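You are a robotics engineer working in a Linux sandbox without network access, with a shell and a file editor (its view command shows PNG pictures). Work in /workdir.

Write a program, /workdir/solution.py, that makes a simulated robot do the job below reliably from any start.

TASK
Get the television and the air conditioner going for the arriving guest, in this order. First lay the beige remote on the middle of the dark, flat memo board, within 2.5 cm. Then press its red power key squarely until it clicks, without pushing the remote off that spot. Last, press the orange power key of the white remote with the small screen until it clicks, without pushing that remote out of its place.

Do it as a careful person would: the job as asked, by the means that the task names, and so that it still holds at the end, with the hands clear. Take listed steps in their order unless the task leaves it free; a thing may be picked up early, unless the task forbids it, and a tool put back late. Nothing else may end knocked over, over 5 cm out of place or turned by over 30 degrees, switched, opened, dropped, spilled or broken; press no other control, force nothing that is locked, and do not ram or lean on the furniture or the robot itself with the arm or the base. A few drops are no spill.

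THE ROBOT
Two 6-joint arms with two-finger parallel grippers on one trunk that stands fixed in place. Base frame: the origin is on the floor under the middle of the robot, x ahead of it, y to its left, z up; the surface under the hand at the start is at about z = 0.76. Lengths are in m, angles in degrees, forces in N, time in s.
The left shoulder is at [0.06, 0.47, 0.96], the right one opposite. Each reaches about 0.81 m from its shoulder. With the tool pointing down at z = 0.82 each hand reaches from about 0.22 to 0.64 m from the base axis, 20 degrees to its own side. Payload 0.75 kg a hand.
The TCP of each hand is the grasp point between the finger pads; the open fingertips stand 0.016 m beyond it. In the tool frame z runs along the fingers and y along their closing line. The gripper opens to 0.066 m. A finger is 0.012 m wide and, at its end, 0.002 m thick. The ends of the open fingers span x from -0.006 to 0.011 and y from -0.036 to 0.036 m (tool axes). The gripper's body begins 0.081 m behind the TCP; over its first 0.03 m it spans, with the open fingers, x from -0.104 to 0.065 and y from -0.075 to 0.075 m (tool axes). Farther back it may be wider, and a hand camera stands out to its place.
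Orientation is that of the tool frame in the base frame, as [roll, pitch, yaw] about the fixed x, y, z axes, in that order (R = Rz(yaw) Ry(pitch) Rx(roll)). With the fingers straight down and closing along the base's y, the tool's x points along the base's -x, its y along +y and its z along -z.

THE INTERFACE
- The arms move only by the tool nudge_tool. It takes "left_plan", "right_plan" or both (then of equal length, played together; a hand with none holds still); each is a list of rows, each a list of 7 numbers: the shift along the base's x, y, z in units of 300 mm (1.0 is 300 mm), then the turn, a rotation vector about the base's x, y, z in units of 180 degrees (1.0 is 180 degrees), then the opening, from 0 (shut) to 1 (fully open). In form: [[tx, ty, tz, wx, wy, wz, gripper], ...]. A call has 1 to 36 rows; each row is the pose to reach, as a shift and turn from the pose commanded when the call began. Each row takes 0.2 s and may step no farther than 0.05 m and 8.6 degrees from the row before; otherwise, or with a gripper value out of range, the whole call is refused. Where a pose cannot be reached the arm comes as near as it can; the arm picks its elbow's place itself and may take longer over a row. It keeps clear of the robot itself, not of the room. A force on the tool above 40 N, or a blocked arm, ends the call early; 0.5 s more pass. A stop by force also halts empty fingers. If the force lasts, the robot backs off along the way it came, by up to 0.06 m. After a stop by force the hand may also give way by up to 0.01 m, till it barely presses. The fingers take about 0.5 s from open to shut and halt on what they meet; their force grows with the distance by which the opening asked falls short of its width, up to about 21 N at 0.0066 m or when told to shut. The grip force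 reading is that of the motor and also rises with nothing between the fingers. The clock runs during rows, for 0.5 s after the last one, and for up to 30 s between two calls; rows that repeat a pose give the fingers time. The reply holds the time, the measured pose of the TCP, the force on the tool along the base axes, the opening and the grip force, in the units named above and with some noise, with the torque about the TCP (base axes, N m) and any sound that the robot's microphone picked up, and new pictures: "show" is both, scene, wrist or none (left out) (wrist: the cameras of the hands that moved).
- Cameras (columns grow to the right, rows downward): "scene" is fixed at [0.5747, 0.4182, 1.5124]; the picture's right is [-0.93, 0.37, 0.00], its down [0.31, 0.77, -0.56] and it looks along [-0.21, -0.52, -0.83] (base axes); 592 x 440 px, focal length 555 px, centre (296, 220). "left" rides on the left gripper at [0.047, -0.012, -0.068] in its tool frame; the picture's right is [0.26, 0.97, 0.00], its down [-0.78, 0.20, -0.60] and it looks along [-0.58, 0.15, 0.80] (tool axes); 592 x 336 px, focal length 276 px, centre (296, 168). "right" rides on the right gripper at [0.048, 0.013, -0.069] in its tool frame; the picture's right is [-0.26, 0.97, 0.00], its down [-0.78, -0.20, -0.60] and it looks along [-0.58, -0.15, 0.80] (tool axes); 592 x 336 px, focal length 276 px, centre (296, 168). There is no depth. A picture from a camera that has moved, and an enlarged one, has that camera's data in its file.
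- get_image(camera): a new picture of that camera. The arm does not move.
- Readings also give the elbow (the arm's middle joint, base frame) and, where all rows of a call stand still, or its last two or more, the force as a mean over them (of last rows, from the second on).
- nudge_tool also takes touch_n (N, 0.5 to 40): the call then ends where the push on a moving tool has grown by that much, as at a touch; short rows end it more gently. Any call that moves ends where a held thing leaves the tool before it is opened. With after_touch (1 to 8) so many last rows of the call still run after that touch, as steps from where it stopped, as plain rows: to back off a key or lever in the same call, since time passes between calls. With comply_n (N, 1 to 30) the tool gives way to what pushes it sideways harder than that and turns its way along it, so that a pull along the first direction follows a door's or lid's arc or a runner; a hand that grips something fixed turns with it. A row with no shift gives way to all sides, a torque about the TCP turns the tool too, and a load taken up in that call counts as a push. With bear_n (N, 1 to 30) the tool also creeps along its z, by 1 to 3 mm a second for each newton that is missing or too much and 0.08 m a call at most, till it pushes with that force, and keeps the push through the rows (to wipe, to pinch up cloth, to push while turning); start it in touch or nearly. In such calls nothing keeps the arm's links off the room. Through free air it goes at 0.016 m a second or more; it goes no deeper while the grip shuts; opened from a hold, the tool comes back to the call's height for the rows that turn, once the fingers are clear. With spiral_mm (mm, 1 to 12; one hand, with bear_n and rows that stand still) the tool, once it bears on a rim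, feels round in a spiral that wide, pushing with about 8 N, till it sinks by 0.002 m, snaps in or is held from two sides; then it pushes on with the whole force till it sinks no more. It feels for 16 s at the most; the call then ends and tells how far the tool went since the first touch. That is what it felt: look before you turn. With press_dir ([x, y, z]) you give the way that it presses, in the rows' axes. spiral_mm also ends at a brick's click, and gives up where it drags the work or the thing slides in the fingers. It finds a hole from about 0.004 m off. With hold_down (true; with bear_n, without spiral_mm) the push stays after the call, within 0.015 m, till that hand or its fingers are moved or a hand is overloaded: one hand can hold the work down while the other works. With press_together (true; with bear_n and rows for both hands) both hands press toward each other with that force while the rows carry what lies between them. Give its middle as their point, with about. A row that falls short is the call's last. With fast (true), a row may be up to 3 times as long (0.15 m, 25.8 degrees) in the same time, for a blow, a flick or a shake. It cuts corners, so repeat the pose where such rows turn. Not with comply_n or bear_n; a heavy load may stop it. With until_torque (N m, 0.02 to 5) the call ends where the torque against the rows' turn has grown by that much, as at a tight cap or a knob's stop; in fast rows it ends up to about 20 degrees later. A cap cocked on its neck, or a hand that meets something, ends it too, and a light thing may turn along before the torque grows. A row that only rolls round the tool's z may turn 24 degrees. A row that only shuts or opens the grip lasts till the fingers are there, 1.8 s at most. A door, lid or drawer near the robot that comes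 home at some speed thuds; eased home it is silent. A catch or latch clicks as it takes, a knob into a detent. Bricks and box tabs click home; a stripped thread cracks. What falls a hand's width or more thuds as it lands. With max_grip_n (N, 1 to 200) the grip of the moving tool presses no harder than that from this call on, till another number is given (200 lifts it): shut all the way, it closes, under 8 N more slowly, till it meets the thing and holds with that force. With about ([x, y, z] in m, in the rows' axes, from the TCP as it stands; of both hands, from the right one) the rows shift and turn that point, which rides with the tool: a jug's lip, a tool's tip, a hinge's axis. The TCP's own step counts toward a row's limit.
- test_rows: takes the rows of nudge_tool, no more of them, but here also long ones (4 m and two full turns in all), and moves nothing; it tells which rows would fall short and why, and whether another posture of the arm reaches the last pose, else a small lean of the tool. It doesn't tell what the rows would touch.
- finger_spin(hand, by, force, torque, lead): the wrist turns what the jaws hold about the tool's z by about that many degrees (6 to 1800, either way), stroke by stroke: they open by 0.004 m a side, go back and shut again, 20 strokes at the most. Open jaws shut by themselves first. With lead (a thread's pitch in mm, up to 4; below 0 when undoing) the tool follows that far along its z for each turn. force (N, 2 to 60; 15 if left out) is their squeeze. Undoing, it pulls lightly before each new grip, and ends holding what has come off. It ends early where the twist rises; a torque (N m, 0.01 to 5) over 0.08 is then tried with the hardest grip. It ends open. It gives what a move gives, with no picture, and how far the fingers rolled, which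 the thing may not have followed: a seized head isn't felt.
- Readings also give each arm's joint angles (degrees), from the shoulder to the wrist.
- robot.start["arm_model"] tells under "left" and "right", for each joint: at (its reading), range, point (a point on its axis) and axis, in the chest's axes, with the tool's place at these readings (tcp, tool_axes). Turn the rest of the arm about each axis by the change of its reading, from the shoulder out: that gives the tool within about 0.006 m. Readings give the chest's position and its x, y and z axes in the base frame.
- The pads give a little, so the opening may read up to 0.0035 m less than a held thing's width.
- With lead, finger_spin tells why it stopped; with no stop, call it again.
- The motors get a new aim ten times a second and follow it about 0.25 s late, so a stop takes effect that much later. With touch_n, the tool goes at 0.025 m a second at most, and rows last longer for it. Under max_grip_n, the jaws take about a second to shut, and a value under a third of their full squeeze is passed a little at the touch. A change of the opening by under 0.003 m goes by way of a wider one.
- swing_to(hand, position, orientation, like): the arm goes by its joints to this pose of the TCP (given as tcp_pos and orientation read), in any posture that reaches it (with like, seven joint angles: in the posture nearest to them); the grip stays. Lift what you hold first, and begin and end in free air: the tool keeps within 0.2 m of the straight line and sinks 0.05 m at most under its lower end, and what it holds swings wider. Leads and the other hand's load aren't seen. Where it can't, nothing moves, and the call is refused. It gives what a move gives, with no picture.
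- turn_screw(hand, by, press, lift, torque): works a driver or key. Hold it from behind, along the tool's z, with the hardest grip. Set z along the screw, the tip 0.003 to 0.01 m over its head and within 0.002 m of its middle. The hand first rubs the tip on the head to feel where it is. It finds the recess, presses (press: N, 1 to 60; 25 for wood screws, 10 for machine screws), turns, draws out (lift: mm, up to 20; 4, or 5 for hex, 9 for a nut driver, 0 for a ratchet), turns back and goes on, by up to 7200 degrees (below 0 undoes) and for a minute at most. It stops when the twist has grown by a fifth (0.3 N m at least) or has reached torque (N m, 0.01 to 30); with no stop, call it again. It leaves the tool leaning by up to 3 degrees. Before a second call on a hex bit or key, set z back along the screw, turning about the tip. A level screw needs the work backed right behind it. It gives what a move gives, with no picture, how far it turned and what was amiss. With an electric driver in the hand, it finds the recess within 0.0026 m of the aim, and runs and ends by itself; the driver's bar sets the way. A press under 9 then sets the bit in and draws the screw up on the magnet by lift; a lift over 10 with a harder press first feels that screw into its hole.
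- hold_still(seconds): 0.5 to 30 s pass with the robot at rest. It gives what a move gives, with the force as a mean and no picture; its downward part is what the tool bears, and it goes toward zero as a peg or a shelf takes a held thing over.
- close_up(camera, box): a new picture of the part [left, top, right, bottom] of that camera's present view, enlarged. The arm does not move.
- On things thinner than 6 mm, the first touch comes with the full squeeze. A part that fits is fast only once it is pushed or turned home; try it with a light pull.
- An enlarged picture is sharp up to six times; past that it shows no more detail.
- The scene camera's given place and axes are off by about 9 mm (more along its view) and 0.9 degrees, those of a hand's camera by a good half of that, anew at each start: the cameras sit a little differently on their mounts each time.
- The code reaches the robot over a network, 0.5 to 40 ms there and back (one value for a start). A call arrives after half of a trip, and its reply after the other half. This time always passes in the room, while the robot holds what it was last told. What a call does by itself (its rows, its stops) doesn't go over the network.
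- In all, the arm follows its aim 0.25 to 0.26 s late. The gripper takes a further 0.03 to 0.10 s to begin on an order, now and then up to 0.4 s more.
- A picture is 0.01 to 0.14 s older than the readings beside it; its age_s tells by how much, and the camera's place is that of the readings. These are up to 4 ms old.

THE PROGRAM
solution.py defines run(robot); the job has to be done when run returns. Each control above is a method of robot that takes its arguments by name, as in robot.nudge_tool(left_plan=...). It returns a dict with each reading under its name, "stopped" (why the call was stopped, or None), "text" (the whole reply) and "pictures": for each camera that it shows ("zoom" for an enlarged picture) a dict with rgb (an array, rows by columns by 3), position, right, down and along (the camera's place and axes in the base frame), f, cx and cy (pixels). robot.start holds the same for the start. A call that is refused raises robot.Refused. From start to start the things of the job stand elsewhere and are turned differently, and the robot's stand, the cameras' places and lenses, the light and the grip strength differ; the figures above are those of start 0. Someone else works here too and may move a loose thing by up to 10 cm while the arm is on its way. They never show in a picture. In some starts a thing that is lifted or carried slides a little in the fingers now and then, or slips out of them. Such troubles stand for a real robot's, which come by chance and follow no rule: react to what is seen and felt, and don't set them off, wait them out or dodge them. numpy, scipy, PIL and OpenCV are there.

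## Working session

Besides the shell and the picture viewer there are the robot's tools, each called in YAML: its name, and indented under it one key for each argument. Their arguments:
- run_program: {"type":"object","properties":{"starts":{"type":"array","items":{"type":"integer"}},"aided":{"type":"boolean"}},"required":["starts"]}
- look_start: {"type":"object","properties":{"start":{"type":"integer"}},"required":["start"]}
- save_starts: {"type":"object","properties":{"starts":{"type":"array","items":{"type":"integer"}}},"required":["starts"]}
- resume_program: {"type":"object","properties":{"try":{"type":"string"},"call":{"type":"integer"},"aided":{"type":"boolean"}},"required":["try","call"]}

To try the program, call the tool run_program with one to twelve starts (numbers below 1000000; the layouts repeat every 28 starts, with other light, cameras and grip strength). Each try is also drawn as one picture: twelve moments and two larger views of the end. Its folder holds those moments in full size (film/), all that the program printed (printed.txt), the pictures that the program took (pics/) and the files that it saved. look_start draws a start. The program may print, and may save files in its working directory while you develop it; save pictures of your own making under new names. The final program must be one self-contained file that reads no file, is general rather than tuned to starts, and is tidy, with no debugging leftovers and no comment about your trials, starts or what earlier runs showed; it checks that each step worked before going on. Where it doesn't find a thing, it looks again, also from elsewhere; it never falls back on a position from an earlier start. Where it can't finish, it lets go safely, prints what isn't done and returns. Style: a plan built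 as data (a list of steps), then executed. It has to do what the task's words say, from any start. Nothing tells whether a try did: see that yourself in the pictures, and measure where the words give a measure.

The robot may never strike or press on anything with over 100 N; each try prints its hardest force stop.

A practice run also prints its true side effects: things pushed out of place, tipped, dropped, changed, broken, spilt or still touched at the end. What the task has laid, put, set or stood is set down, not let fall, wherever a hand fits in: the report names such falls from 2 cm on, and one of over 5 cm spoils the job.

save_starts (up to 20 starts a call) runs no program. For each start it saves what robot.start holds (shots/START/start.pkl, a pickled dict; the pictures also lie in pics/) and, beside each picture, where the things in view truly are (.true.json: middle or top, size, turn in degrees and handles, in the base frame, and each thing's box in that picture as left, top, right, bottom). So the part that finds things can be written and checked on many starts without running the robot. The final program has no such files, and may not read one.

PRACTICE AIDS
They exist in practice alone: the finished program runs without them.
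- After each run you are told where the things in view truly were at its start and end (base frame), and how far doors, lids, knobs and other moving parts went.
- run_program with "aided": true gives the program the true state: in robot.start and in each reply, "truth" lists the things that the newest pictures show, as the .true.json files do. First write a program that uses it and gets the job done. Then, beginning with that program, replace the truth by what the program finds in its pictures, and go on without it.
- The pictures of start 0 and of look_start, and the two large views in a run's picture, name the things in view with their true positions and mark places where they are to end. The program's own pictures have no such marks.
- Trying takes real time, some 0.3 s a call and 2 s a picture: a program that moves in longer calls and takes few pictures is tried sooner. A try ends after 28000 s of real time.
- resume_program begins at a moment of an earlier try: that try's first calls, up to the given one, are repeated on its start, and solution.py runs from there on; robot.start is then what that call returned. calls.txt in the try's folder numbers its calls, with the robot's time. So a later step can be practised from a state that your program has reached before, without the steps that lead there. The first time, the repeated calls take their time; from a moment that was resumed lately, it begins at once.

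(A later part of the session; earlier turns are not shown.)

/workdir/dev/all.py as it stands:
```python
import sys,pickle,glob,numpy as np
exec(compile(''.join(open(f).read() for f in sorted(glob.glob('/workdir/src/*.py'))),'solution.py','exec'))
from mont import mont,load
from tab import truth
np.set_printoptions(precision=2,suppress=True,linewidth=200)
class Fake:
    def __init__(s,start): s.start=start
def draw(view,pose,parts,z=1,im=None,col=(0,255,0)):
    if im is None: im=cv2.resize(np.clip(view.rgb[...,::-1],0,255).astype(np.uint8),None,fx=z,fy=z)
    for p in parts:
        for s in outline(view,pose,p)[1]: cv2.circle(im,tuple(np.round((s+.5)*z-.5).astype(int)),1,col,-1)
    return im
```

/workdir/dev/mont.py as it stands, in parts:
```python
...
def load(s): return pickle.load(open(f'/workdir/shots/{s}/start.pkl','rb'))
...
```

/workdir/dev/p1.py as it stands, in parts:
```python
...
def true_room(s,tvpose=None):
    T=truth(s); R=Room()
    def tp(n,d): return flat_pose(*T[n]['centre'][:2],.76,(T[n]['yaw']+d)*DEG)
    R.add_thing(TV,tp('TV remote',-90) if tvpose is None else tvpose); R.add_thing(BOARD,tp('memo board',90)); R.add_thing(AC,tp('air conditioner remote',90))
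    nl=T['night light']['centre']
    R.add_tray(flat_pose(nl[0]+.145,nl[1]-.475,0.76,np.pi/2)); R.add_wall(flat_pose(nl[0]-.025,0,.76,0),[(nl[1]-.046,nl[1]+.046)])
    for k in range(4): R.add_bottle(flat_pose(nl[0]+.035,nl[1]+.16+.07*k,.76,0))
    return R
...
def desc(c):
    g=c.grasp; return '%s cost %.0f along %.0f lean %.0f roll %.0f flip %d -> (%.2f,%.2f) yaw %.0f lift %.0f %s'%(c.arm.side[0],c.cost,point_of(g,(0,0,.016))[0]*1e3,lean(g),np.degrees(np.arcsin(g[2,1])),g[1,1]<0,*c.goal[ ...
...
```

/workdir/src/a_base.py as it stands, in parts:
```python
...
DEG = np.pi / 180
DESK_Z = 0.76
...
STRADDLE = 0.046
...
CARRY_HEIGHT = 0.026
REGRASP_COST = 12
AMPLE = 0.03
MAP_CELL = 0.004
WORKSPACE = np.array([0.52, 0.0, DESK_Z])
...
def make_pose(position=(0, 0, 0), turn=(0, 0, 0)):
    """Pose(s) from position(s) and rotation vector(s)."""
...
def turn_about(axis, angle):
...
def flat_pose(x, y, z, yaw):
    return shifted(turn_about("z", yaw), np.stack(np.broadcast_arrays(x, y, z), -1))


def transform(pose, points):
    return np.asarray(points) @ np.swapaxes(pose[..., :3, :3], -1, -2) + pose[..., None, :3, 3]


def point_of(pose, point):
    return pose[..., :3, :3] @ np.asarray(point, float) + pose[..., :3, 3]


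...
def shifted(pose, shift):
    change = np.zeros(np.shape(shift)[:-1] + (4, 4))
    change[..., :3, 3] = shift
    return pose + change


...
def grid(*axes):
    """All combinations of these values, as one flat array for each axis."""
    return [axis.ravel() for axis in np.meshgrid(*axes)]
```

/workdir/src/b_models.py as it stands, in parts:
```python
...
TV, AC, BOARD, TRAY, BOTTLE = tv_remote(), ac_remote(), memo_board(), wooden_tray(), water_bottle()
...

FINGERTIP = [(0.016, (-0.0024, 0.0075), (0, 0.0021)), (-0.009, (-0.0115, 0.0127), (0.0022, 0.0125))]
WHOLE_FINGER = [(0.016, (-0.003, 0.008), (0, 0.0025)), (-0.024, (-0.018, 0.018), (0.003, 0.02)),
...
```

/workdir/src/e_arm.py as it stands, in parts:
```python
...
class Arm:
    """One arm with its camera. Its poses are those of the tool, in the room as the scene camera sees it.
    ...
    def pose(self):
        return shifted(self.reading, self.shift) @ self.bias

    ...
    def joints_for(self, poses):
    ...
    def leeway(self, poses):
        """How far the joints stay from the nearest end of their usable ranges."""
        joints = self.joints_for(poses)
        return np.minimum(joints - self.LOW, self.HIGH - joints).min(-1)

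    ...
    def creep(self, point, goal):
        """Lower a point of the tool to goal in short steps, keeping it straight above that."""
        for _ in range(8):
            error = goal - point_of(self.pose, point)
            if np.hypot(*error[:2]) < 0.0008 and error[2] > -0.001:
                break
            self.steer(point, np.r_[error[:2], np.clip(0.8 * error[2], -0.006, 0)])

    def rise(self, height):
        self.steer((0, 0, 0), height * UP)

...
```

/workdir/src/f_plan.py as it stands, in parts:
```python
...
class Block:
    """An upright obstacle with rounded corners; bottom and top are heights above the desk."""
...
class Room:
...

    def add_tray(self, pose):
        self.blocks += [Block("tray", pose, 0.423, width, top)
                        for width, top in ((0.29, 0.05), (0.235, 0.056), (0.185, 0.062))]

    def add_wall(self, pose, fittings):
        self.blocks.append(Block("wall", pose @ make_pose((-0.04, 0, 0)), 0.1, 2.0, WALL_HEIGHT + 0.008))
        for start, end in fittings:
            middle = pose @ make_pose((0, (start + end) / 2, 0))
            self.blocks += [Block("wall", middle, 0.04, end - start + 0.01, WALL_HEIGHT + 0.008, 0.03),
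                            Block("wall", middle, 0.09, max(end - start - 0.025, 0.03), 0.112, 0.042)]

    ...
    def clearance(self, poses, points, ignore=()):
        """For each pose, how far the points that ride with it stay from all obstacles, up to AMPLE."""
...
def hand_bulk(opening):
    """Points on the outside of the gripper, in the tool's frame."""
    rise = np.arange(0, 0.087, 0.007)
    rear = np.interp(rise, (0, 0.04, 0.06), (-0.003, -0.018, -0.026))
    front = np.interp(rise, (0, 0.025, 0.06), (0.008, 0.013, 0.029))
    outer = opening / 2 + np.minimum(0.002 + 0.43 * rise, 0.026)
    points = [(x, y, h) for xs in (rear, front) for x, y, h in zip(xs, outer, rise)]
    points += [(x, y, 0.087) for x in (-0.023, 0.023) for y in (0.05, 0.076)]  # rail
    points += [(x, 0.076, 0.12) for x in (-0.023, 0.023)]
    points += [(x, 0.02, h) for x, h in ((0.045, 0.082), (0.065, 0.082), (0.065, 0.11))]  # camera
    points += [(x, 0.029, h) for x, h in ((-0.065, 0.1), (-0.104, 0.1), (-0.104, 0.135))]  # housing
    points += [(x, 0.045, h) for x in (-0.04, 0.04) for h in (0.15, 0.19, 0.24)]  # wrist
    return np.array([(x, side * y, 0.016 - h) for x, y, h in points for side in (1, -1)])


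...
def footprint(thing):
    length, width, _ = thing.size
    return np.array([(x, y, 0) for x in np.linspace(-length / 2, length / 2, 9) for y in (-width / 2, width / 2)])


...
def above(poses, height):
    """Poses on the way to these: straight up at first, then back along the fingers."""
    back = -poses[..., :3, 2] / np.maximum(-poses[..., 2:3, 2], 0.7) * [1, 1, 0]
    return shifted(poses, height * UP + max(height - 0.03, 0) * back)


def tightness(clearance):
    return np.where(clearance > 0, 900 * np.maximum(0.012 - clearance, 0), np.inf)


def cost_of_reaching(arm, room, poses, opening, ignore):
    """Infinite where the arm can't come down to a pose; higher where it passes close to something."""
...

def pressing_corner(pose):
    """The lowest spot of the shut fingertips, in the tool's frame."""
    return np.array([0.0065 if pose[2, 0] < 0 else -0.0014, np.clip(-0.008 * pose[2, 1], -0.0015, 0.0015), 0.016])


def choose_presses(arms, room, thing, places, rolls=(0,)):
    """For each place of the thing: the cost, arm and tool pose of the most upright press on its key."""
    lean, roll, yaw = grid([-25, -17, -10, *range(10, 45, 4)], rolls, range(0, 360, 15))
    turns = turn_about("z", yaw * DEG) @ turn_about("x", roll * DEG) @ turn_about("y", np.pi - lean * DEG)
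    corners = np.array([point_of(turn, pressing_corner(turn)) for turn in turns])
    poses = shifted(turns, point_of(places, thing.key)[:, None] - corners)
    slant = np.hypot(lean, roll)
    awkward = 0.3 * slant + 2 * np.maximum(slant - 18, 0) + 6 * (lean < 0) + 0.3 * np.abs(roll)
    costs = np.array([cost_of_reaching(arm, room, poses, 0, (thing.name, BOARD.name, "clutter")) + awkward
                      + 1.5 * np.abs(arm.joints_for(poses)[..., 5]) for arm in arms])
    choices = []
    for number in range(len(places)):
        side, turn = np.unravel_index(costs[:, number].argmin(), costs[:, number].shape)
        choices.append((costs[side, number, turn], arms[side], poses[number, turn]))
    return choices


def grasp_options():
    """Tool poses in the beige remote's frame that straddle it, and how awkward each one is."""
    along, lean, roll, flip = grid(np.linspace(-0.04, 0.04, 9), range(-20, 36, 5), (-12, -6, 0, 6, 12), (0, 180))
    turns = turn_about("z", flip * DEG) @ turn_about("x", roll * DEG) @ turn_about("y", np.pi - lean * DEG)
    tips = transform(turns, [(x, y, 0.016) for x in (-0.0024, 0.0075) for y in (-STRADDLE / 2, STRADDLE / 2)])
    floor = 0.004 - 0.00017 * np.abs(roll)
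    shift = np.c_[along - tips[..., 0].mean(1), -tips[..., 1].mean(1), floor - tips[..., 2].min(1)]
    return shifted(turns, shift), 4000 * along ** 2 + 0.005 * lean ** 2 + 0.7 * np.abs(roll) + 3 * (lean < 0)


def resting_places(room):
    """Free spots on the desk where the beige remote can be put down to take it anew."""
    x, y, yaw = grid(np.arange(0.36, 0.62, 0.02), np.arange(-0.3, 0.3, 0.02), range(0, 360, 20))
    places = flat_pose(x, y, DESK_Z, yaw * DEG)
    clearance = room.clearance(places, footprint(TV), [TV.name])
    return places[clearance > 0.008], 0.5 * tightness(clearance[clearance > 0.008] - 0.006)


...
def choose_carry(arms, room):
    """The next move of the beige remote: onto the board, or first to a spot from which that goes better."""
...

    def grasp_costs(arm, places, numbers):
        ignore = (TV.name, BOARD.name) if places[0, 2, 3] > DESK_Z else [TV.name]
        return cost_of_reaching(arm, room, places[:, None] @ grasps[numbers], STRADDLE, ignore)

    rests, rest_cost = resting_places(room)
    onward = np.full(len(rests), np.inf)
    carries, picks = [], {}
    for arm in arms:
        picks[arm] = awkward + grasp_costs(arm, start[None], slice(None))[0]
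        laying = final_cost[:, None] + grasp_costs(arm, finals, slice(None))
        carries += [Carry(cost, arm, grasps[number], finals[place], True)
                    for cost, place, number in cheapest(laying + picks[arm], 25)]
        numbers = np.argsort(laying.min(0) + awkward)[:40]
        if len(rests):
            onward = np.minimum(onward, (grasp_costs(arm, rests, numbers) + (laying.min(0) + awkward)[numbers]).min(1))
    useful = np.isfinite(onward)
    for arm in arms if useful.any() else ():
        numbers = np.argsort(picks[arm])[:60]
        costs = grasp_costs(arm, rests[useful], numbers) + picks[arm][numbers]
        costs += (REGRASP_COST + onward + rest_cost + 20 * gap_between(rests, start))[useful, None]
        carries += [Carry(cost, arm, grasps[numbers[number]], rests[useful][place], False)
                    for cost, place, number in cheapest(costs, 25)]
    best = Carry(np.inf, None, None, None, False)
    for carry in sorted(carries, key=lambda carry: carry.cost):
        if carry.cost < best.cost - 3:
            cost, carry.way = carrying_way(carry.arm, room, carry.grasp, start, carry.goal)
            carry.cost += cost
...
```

```bash
cd /workdir && python3 - <<'EOF'
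p='/workdir/src/f_plan.py'; s=open(p).read()
old=s[s.index("def pressing_corner(pose):"):s.index("def grasp_options():")]
new='''def pressing_corner(pose):
    """The lowest spot of the shut fingertips, in the tool's frame."""
    return np.array([0.0065 if pose[2, 0] < 0 else -0.0014, np.clip(-0.008 * pose[2, 1], -0.0015, 0.0015), 0.016])


def pointing_options(rolls):
    """Tool poses with the lowest spot of the shut fingertips at the origin, and their lean and roll in degrees."""
    lean, roll, yaw = grid([-25, -17, -10, *range(10, 45, 4)], rolls, range(0, 360, 15))
    turns = turn_about("z", yaw * DEG) @ turn_about("x", roll * DEG) @ turn_about("y", np.pi - lean * DEG)
    return shifted(turns, [-point_of(turn, pressing_corner(turn)) for turn in turns]), lean, roll


def choose_presses(arms, room, thing, places, rolls=(0,)):
    """For each place of the thing: the cost, arm and tool pose of the most upright press on its key."""
    options, lean, roll = pointing_options(rolls)
    poses = shifted(options, point_of(places, thing.key)[:, None])
    slant = np.hypot(lean, roll)
    awkward = 0.3 * slant + 2 * np.maximum(slant - 18, 0) + 6 * (lean < 0) + 0.3 * np.abs(roll)
    costs = np.array([cost_of_reaching(arm, room, poses, 0, (thing.name, BOARD.name, "clutter")) + awkward
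                      + 1.5 * np.abs(arm.joints_for(poses)[..., 5]) for arm in arms])
    choices = []
    for number in range(len(places)):
        side, turn = np.unravel_index(costs[:, number].argmin(), costs[:, number].shape)
        choices.append((costs[side, number, turn], arms[side], poses[number, turn]))
    return choices


'''
s=s.replace(old,new)
s=s.replace('''def resting_places(room):''','''def touched_at(place):
    """The names of the things that are no obstacles to the fingers when the beige remote lies here."""
    return (TV.name, BOARD.name) if place[2, 3] > DESK_Z else (TV.name,)


def grasp_costs(arm, room, places, grasps):
    return cost_of_reaching(arm, room, places[:, None] @ grasps, STRADDLE, touched_at(places[0]))


def widest_opening(room, place, tool):
    """How far the fingers may open around the beige remote at this place."""
    poses = np.array([tool, above(tool, 0.03)])
    return max([STRADDLE] + [opening for opening in (0.05, 0.055, 0.06)
                             if room.clearance(poses, hand_bulk(opening), touched_at(place)).min() > 0.008])


def resting_places(room):''')
s=s.replace('''
    def grasp_costs(arm, places, numbers):
        ignore = (TV.name, BOARD.name) if places[0, 2, 3] > DESK_Z else [TV.name]
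        return cost_of_reaching(arm, room, places[:, None] @ grasps[numbers], STRADDLE, ignore)

''','')
s=s.replace("grasp_costs(arm, start[None], slice(None))","grasp_costs(arm, room, start[None], grasps)")
s=s.replace("grasp_costs(arm, finals, slice(None))","grasp_costs(arm, room, finals, grasps)")
s=s.replace("grasp_costs(arm, rests, numbers)","grasp_costs(arm, room, rests, grasps[numbers])")
s=s.replace("grasp_costs(arm, rests[useful], numbers)","grasp_costs(arm, room, rests[useful], grasps[numbers])")
s+='''

def choose_push(arms, room):
    """The cost, arm, tool pose and stroke of the best sideways push that makes the beige remote easier to take."""
    start = room.places[TV]
    grasps, awkward = grasp_options()
    options, lean, roll = pointing_options(range(-30, 31, 10))
    pushes = [(np.inf, None, None, None)]
    for side, along in product((1, -1), np.linspace(-0.066, 0.066, 12)):
        slide = side * PUSH_STROKE / (1 + (along / 0.04) ** 2)
        pushed = (start @ flat_pose(0, slide, 0, slide * along / 0.04 ** 2))[None]
        after = min((grasp_costs(arm, room, pushed, grasps) + awkward).min() for arm in arms)
        if np.isfinite(after) and room.clearance(pushed, footprint(TV), touched_at(start))[0] > -0.005:
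            for arm, gap in product(arms, (0.005, 0.008, 0.011)):
                poses = shifted(options, point_of(start, (along, -side * (TV.size[1] / 2 + gap), 0.01)))
                costs = 3 * cost_of_reaching(arm, room, poses, 0, ()) + 0.2 * np.hypot(lean, roll) + after
                stroke = side * (gap + PUSH_STROKE) * start[:3, 1]
                pushes.append((costs.min(), arm, poses[costs.argmin()], stroke))
    return min(pushes, key=lambda push: push[0])
'''
open(p,'w').write(s)
p='/workdir/src/a_base.py'; s=open(p).read()
s=s.replace("REGRASP_COST = 12\n","REGRASP_COST = 12\nPUSH_STROKE = 0.025\n")
open(p,'w').write(s)
p='/workdir/src/e_arm.py'; s=open(p).read()
s=s.replace("np.r_[error[:2], np.clip(0.8 * error[2], -0.006, 0)]","np.clip(error * (1, 1, 0.8), -0.006, (0.006, 0.006, 0))")
open(p,'w').write(s)
EOF
cat > dev/p2.py <<'EOF'
from p1 import *
for s in map(int,sys.argv[1:]):
    d=load(s); arms=[Arm(Fake(d),h) for h in ('right','left')]; R=true_room(s); t=time.time()
    c,a,p,st=choose_push(arms,R)
    if a is None: print(s,'NONE'); continue
    loc=point_of(np.linalg.inv(R.places[TV]),point_of(p,pressing_corner(p)))
    print(s,a.side,'cost %.0f'%c,loc*1e3,'axis',p[:3,2],'y',p[:3,1],'clear',R.clearance(p[None],hand_bulk(0),[TV.name])*1e3,R.clearance(p[None],hand_bulk(0))*1e3,st*1e3,'%.0fs'%(time.time()-t))
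    al=loc[0]; sl=np.sign(st[1])*PUSH_STROKE/(1+(al/.04)**2); R=true_room(s,R.places[TV]@flat_pose(0,sl,0,sl*al/.04**2))
    c=choose_carry(arms,R); print('   ',desc(c) if c else None)
EOF
cd dev && (python3 p2.py 23 21 & python3 p2.py 24 26; wait)
```

```text
23 NONE
21 right cost 34 [-30.  -30.9  10. ] axis [ 0.17 -0.34 -0.93] y [-0.   -0.94  0.34] clear [1.82] [1.82] [ 0. 36.  0.] 1s
    r cost 33 along -8 lean 25 roll 0 flip 0 -> (0.53,-0.02) yaw 69 lift 26 LAST
24 right cost 58 [-66.  -30.9  10. ] axis [ 0.56 -0.41 -0.72] y [ 0.    0.87 -0.5 ] clear [2.22] [1.39] [ 0. 36.  0.] 1s
    r cost 31 along -28 lean 31 roll 6 flip 0 -> (0.39,0.11) yaw 89 lift 26 LAST
26 right cost 32 [-66.  -30.9  10. ] axis [ 0.17 -0.24 -0.96] y [ 0.98 -0.    0.17] clear [3.19] [3.19] [ 0. 36.  0.] 1s
    r cost 25 along -18 lean 25 roll 0 flip 0 -> (0.53,-0.01) yaw 78 lift 26 LAST
```

```bash
cd /workdir/dev && cat > p3.py <<'EOF'
from p1 import *
s=int(sys.argv[1]); d=load(s); arms=[Arm(Fake(d),h) for h in ('right','left')]; room=true_room(s); start=room.places[TV]
grasps, awkward = grasp_options(); options, lean, roll = pointing_options(range(-30, 31, 10)); side=1; arm=arms[0]
for along in np.linspace(-0.066, 0.066, 12):
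    slide = side * PUSH_STROKE / (1 + (along / 0.04) ** 2)
    pushed = (start @ flat_pose(0, slide, 0, slide * along / 0.04 ** 2))[None]
    after = min((grasp_costs(a, room, pushed, grasps) + awkward).min() for a in arms)
    o=''
    for gap in (0.003,0.005,0.008,0.011):
        poses = shifted(options, point_of(start, (along, -side * (TV.size[1] / 2 + gap), 0.01))); ok=arm.leeway(poses)>11*DEG
        c=room.clearance(poses[ok],hand_bulk(0)); k=c.argmax(); o+=' | %.1f lean %d roll %d'%(c[k]*1e3,lean[ok][k],roll[ok][k])
    print('%.0f after %.0f foot %.1f'%(along*1e3,after,room.clearance(pushed, footprint(TV), touched_at(start))[0]*1e3),o)
EOF
python3 p3.py 23; python3 p3.py 24
```

```text
-66 after 14 foot -0.3  | -1.2 lean 22 roll 0 | -1.5 lean -10 roll 30 | -0.5 lean 42 roll -30 | -3.4 lean 30 roll -30
-54 after 12 foot -1.1  | -1.2 lean 22 roll 0 | -1.5 lean -10 roll 30 | -0.6 lean 10 roll -30 | -3.4 lean 30 roll -30
-42 after 10 foot 0.7  | -1.2 lean 22 roll 0 | -1.5 lean -10 roll 30 | -0.6 lean 10 roll -30 | -3.4 lean 30 roll -30
-30 after 8 foot 5.6  | -1.2 lean 22 roll 0 | -1.5 lean -10 roll 30 | -0.6 lean 10 roll -30 | -3.4 lean 30 roll -30
-18 after 6 foot 14.8  | -1.4 lean -17 roll 0 | -1.5 lean -10 roll 30 | -0.6 lean 10 roll -30 | -3.4 lean 30 roll -30
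-6 after 5 foot 29.0  | -1.7 lean 10 roll -20 | -1.5 lean -10 roll 30 | -0.6 lean 14 roll -30 | -3.4 lean 30 roll -30
6 after 6 foot 28.4  | -1.7 lean 10 roll -20 | -1.5 lean -10 roll 30 | -0.6 lean 14 roll -30 | -3.4 lean 30 roll -30
18 after 10 foot 14.8  | -1.9 lean -10 roll 20 | -1.5 lean -10 roll 30 | -0.7 lean 18 roll -30 | -3.4 lean 30 roll -30
30 after 13 foot 5.6  | -2.0 lean 14 roll -20 | -1.5 lean -10 roll 30 | -0.7 lean 22 roll -30 | -3.4 lean 34 roll -30
42 after 16 foot 0.7  | -2.3 lean 18 roll -20 | -1.7 lean 14 roll -30 | -0.8 lean 26 roll -30 | -3.5 lean 38 roll -30
54 after 19 foot -1.5  | -2.6 lean -17 roll -20 | -2.1 lean 34 roll -30 | -0.8 lean 26 roll -30 | -3.5 lean 38 roll -30
66 after 19 foot -2.2  | -1.4 lean 22 roll 0 | -1.0 lean -17 roll 0 | -0.5 lean 34 roll -20 | -1.3 lean 10 roll 0
-66 after 21 foot 17.5  | -1.5 lean 18 roll -10 | -0.8 lean 38 roll 20 | 1.3 lean 42 roll -30 | 1.4 lean 34 roll -30
-54 after 24 foot 18.8  | -1.9 lean 30 roll 0 | -1.4 lean 30 roll 30 | 0.2 lean 38 roll -10 | -0.8 lean 38 roll -30
-42 after 21 foot 21.3  | -2.3 lean 34 roll 0 | -1.6 lean 38 roll -20 | 0.2 lean 38 roll -10 | -0.9 lean 42 roll -10
-30 after 20 foot 25.8  | -2.3 lean 34 roll 0 | -1.6 lean 38 roll -20 | 0.2 lean 38 roll -10 | -0.9 lean 42 roll -10
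-18 after 21 foot 30.0  | -1.9 lean 30 roll 0 | -1.6 lean 38 roll -20 | -3.0 lean 10 roll -30 | -0.9 lean 42 roll -10
-6 after 17 foot 30.0  | -2.3 lean 34 roll 0 | -1.7 lean 42 roll -20 | -3.0 lean 10 roll -30 | -4.6 lean 38 roll 0
6 after 10 foot 30.0  | -2.7 lean 26 roll 10 | -2.8 lean 38 roll 0 | -1.6 lean 38 roll 0 | -4.0 lean 42 roll 0
18 after 19 foot 23.8  | -2.7 lean 30 roll 10 | -3.4 lean 34 roll 10 | -4.6 lean 14 roll -30 | -4.0 lean 42 roll 0
30 after inf foot 14.6  | -3.0 lean 34 roll 10 | -3.0 lean 34 roll 10 | -5.1 lean 34 roll 10 | -6.0 lean -17 roll -20
42 after inf foot 9.7  | -7.2 lean 26 roll -20 | -7.3 lean 26 roll -20 | -7.4 lean 38 roll 10 | -7.4 lean 38 roll 10
54 after inf foot 7.5  | -7.5 lean 18 roll -30 | -8.4 lean 30 roll 20 | -8.4 lean 22 roll -30 | -8.1 lean 30 roll 10
66 after inf foot 6.8  | -11.0 lean 22 roll -30 | -10.8 lean 38 roll 10 | -10.1 lean 30 roll -20 | -11.4 lean 26 roll -30
```

```bash
cd /workdir && python3 - <<'EOF'
p='/workdir/src/f_plan.py'; s=open(p).read()
old=s[s.index("    def add_tray(self, pose):"):s.index("    def add_wall(self")]
s=s.replace(old,'''    def add_tray(self, pose):
        self.blocks.append(Block("tray", pose, 0.42, 0.28, 0.01))
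        for sign in (1, -1):
            self.blocks.append(Block("tray", pose @ make_pose((0, sign * 0.135, 0)), 0.423, 0.02, 0.05))
            self.blocks += [Block("tray", pose @ make_pose((sign * 0.2015, 0, 0)), 0.02, width, top)
                            for width, top in ((0.29, 0.05), (0.235, 0.056), (0.185, 0.062))]

''')
s=s.replace('''    points += [(x, y, 0.087) for x in (-0.023''','''    points += [(x, opening / 2, h) for xs in (rear, front) for x, h in zip(xs[:9:2], rise[:9:2])]  # pads
    points += [(x, y, 0.087) for x in (-0.023''')
s=s[:s.index("def choose_push(")]+'''def choose_push(arms, room):
    """The cost, arm, tool pose and stroke of a push that makes room beside the beige remote.

    The back of one open finger pushes, while the other one stands beyond what the remote lies against.
    """
    start = room.places[TV]
    grasps, awkward = grasp_options()
    lean, roll, flip = grid(range(-20, 36, 5), (0, 4, 8, 12), (0, 180))
    pushes = [(np.inf, None, None, None)]
    for side, along in product((1, -1), np.linspace(-0.06, 0.06, 13)):
        slide = side * PUSH_STROKE / (1 + (along / 0.04) ** 2)
        pushed = (start @ flat_pose(0, slide, 0, slide * along / 0.04 ** 2))[None]
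        after = min((grasp_costs(arm, room, pushed, grasps) + awkward).min() for arm in arms)
        if np.isfinite(after) and room.clearance(pushed, footprint(TV), touched_at(start))[0] > -0.005:
            turns = turn_about("x", -side * roll * DEG) @ turn_about("z", flip * DEG) @ turn_about("y", np.pi - lean * DEG)
            tips = point_of(turns, (0.0025, 0, 0.016)) + side * np.sign(turns[:, 1, 1:2]) * turns[:, :3, 1] * OPEN / 2
            for arm, gap in product(arms, np.arange(0.007, 0.016, 0.001)):
                poses = start @ shifted(turns, (along, -side * (TV.size[1] / 2 + gap), 0.009) - tips)
                costs = 3 * cost_of_reaching(arm, room, poses, OPEN, ()) + 0.1 * np.abs(lean) + after
                stroke = side * (gap + PUSH_STROKE - 0.005) * start[:3, 1]
                pushes.append((costs.min(), arm, poses[costs.argmin()], stroke))
    return min(pushes, key=lambda push: push[0])
'''
open(p,'w').write(s)
EOF
cat > dev/p2.py <<'EOF'
from p1 import *
for s in map(int,sys.argv[1:]):
    d=load(s); arms=[Arm(Fake(d),h) for h in ('right','left')]; R=true_room(s); t=time.time()
    c,a,p,st=choose_push(arms,R)
    if a is None: print(s,'NONE'); continue
    loc=transform(np.linalg.inv(R.places[TV])@p,[(.0025,y,.016) for y in (.033,-.033)]); loc=loc[np.argsort(-loc[:,1])]
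    print(s,a.side,'cost %.0f'%c,loc.ravel()*1e3,'axis',p[:3,2],'clear',R.clearance(p[None],hand_bulk(OPEN),[TV.name])*1e3,R.clearance(p[None],hand_bulk(OPEN),['tray'])*1e3,st*1e3,'end',R.clearance(shifted(p,st)[None],hand_bulk(OPEN),[TV.name])*1e3,a.leeway(shifted(p,st))/DEG,'%.0fs'%(time.time()-t))
    al=loc[0,0]; sl=np.sign(st[1])*PUSH_STROKE/(1+(al/.04)**2); R=true_room(s,R.places[TV]@flat_pose(0,sl,0,sl*al/.04**2))
    c=choose_carry(arms,R); print('   ',desc(c) if c else None)
EOF
cd dev && (python3 p2.py 23 21 & python3 p2.py 24 26; wait)
```

```text
24 right cost 42 [ -30.    -34.9     9.    -30.   -100.26   18.19] axis [ 0.26 -0.13 -0.96] clear [4.4] [4.37] [ 0. 35.  0.] end [0.77] -0.7487570160337902 1s
    r cost 30 along -38 lean 35 roll 6 flip 0 -> (0.39,0.11) yaw 99 lift 26 LAST
26 right cost 21 [ -60.    -34.9     9.    -60.   -100.26   18.19] axis [-0.   -0.14 -0.99] clear [8.19] [6.1] [ 0. 35.  0.] end [-8.14] 3.3666120747168375 1s
    r cost 25 along -18 lean 25 roll 0 flip 0 -> (0.53,-0.01) yaw 78 lift 26 LAST
23 right cost 33 [ -0.   -28.9    9.    -0.   -94.74  13.6 ] axis [ 0.   -0.07 -1.  ] clear [1.6] [1.51] [ 0. 29.  0.] end [3.6] 22.22284081378488 1s
    r cost 16 along -8 lean 26 roll -6 flip 0 -> (0.51,0.01) yaw 91 lift 26 LAST
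21 right cost 19 [-20.   -33.9    9.   -20.   -99.26  18.19] axis [-0.   -0.14 -0.99] clear [6.6] [5.66] [ 0. 34.  0.] end [-1.09] 5.6899432842615845 1s
    r cost 32 along 2 lean 25 roll 0 flip 0 -> (0.53,-0.02) yaw 69 lift 26 LAST
```

```bash
cd /workdir && python3 - <<'EOF'
p='/workdir/src/f_plan.py'; s=open(p).read()
s=s[:s.index("def choose_push(")]+'''def choose_push(arms, room):
    """The cost, arm, tool pose and stroke of a push that makes room beside the beige remote.

    The back of one open finger pushes, while the other one stands beyond what the remote lies against.
    """
    start = room.places[TV]
    grasps, awkward = grasp_options()
    lean, roll, flip = grid(range(-20, 41, 5), (0, 4, 8), (0, 180))
    pushes = [(np.inf, None, None, None)]
    for side, along in product((1, -1), np.linspace(-0.06, 0.06, 13)):
        slide = side * PUSH_STROKE / (1 + (along / 0.04) ** 2)
        pushed = (start @ flat_pose(0, slide, 0, slide * along / 0.04 ** 2))[None]
        after = min((grasp_costs(arm, room, pushed, grasps) + awkward).min() for arm in arms)
        after += tightness(room.clearance(pushed, footprint(TV), touched_at(start))[0] + 0.005)
        turns = turn_about("x", -side * roll * DEG) @ turn_about("z", flip * DEG) @ turn_about("y", np.pi - lean * DEG)
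        tips = point_of(turns, FINGER_END) + side * np.sign(turns[:, 1, 1:2]) * turns[:, :3, 1] * OPEN / 2
        poses = start @ shifted(turns, (along, -side * (TV.size[1] / 2 + 0.0055), 0.009) - tips)
        stroke = side * PUSH_STROKE * start[:3, 1]
        for arm in arms:
            costs = after + 0.1 * np.abs(lean) + 0.3 * roll + sum(
                cost_of_reaching(arm, room, ends, OPEN, touched_at(start)) for ends in (poses, shifted(poses, stroke)))
            pushes.append((costs.min(), arm, poses[costs.argmin()], stroke))
    return min(pushes, key=lambda push: push[0])
'''
open(p,'w').write(s)
p='/workdir/src/b_models.py'; s=open(p).read()
s=s.replace("FINGERTIP = [","FINGER_END = (0.0025, 0, 0.016)  # midway between the fingertips, in the tool's frame\nFINGERTIP = [")
open(p,'w').write(s)
EOF
cd dev && (python3 p2.py 23 21 & python3 p2.py 24 26; wait)
```

```text
23 right cost 16 [ -0.   -25.4    9.    -0.   -90.76  18.19] axis [ 0.   -0.14 -0.99] clear [5.1] [-1.27] [ 0. 25.  0.] end [8.19] 18.437208545500916 1s
    r cost 16 along -8 lean 26 roll -6 flip 0 -> (0.51,0.01) yaw 91 lift 26 LAST
21 right cost 19 [-30.   -25.4    9.   -30.   -91.24  13.6 ] axis [ 0.   -0.07 -1.  ] clear [3.6] [-0.87] [ 0. 25.  0.] end [2.81] 13.754777441479137 1s
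    r cost 33 along -8 lean 25 roll 0 flip 0 -> (0.53,-0.02) yaw 69 lift 26 LAST
24 right cost 40 [-30.   -25.4    9.   -30.   -90.76  18.19] axis [ 0.34 -0.13 -0.93] clear [6.32] [-1.99] [ 0. 25.  0.] end [0.21] 12.30552250327376 0s
    r cost 30 along -38 lean 35 roll 6 flip 0 -> (0.39,0.11) yaw 99 lift 26 LAST
26 right cost 40 [20.   91.24 13.6  20.   25.4   9.  ] axis [ 0.64  0.05 -0.76] clear [21.26] [-2.68] [ -0. -25.  -0.] end [3.27] 20.49569725374697 0s
    r cost 43 along -28 lean 32 roll -12 flip 0 -> (0.53,-0.01) yaw 78 lift 26 LAST
```

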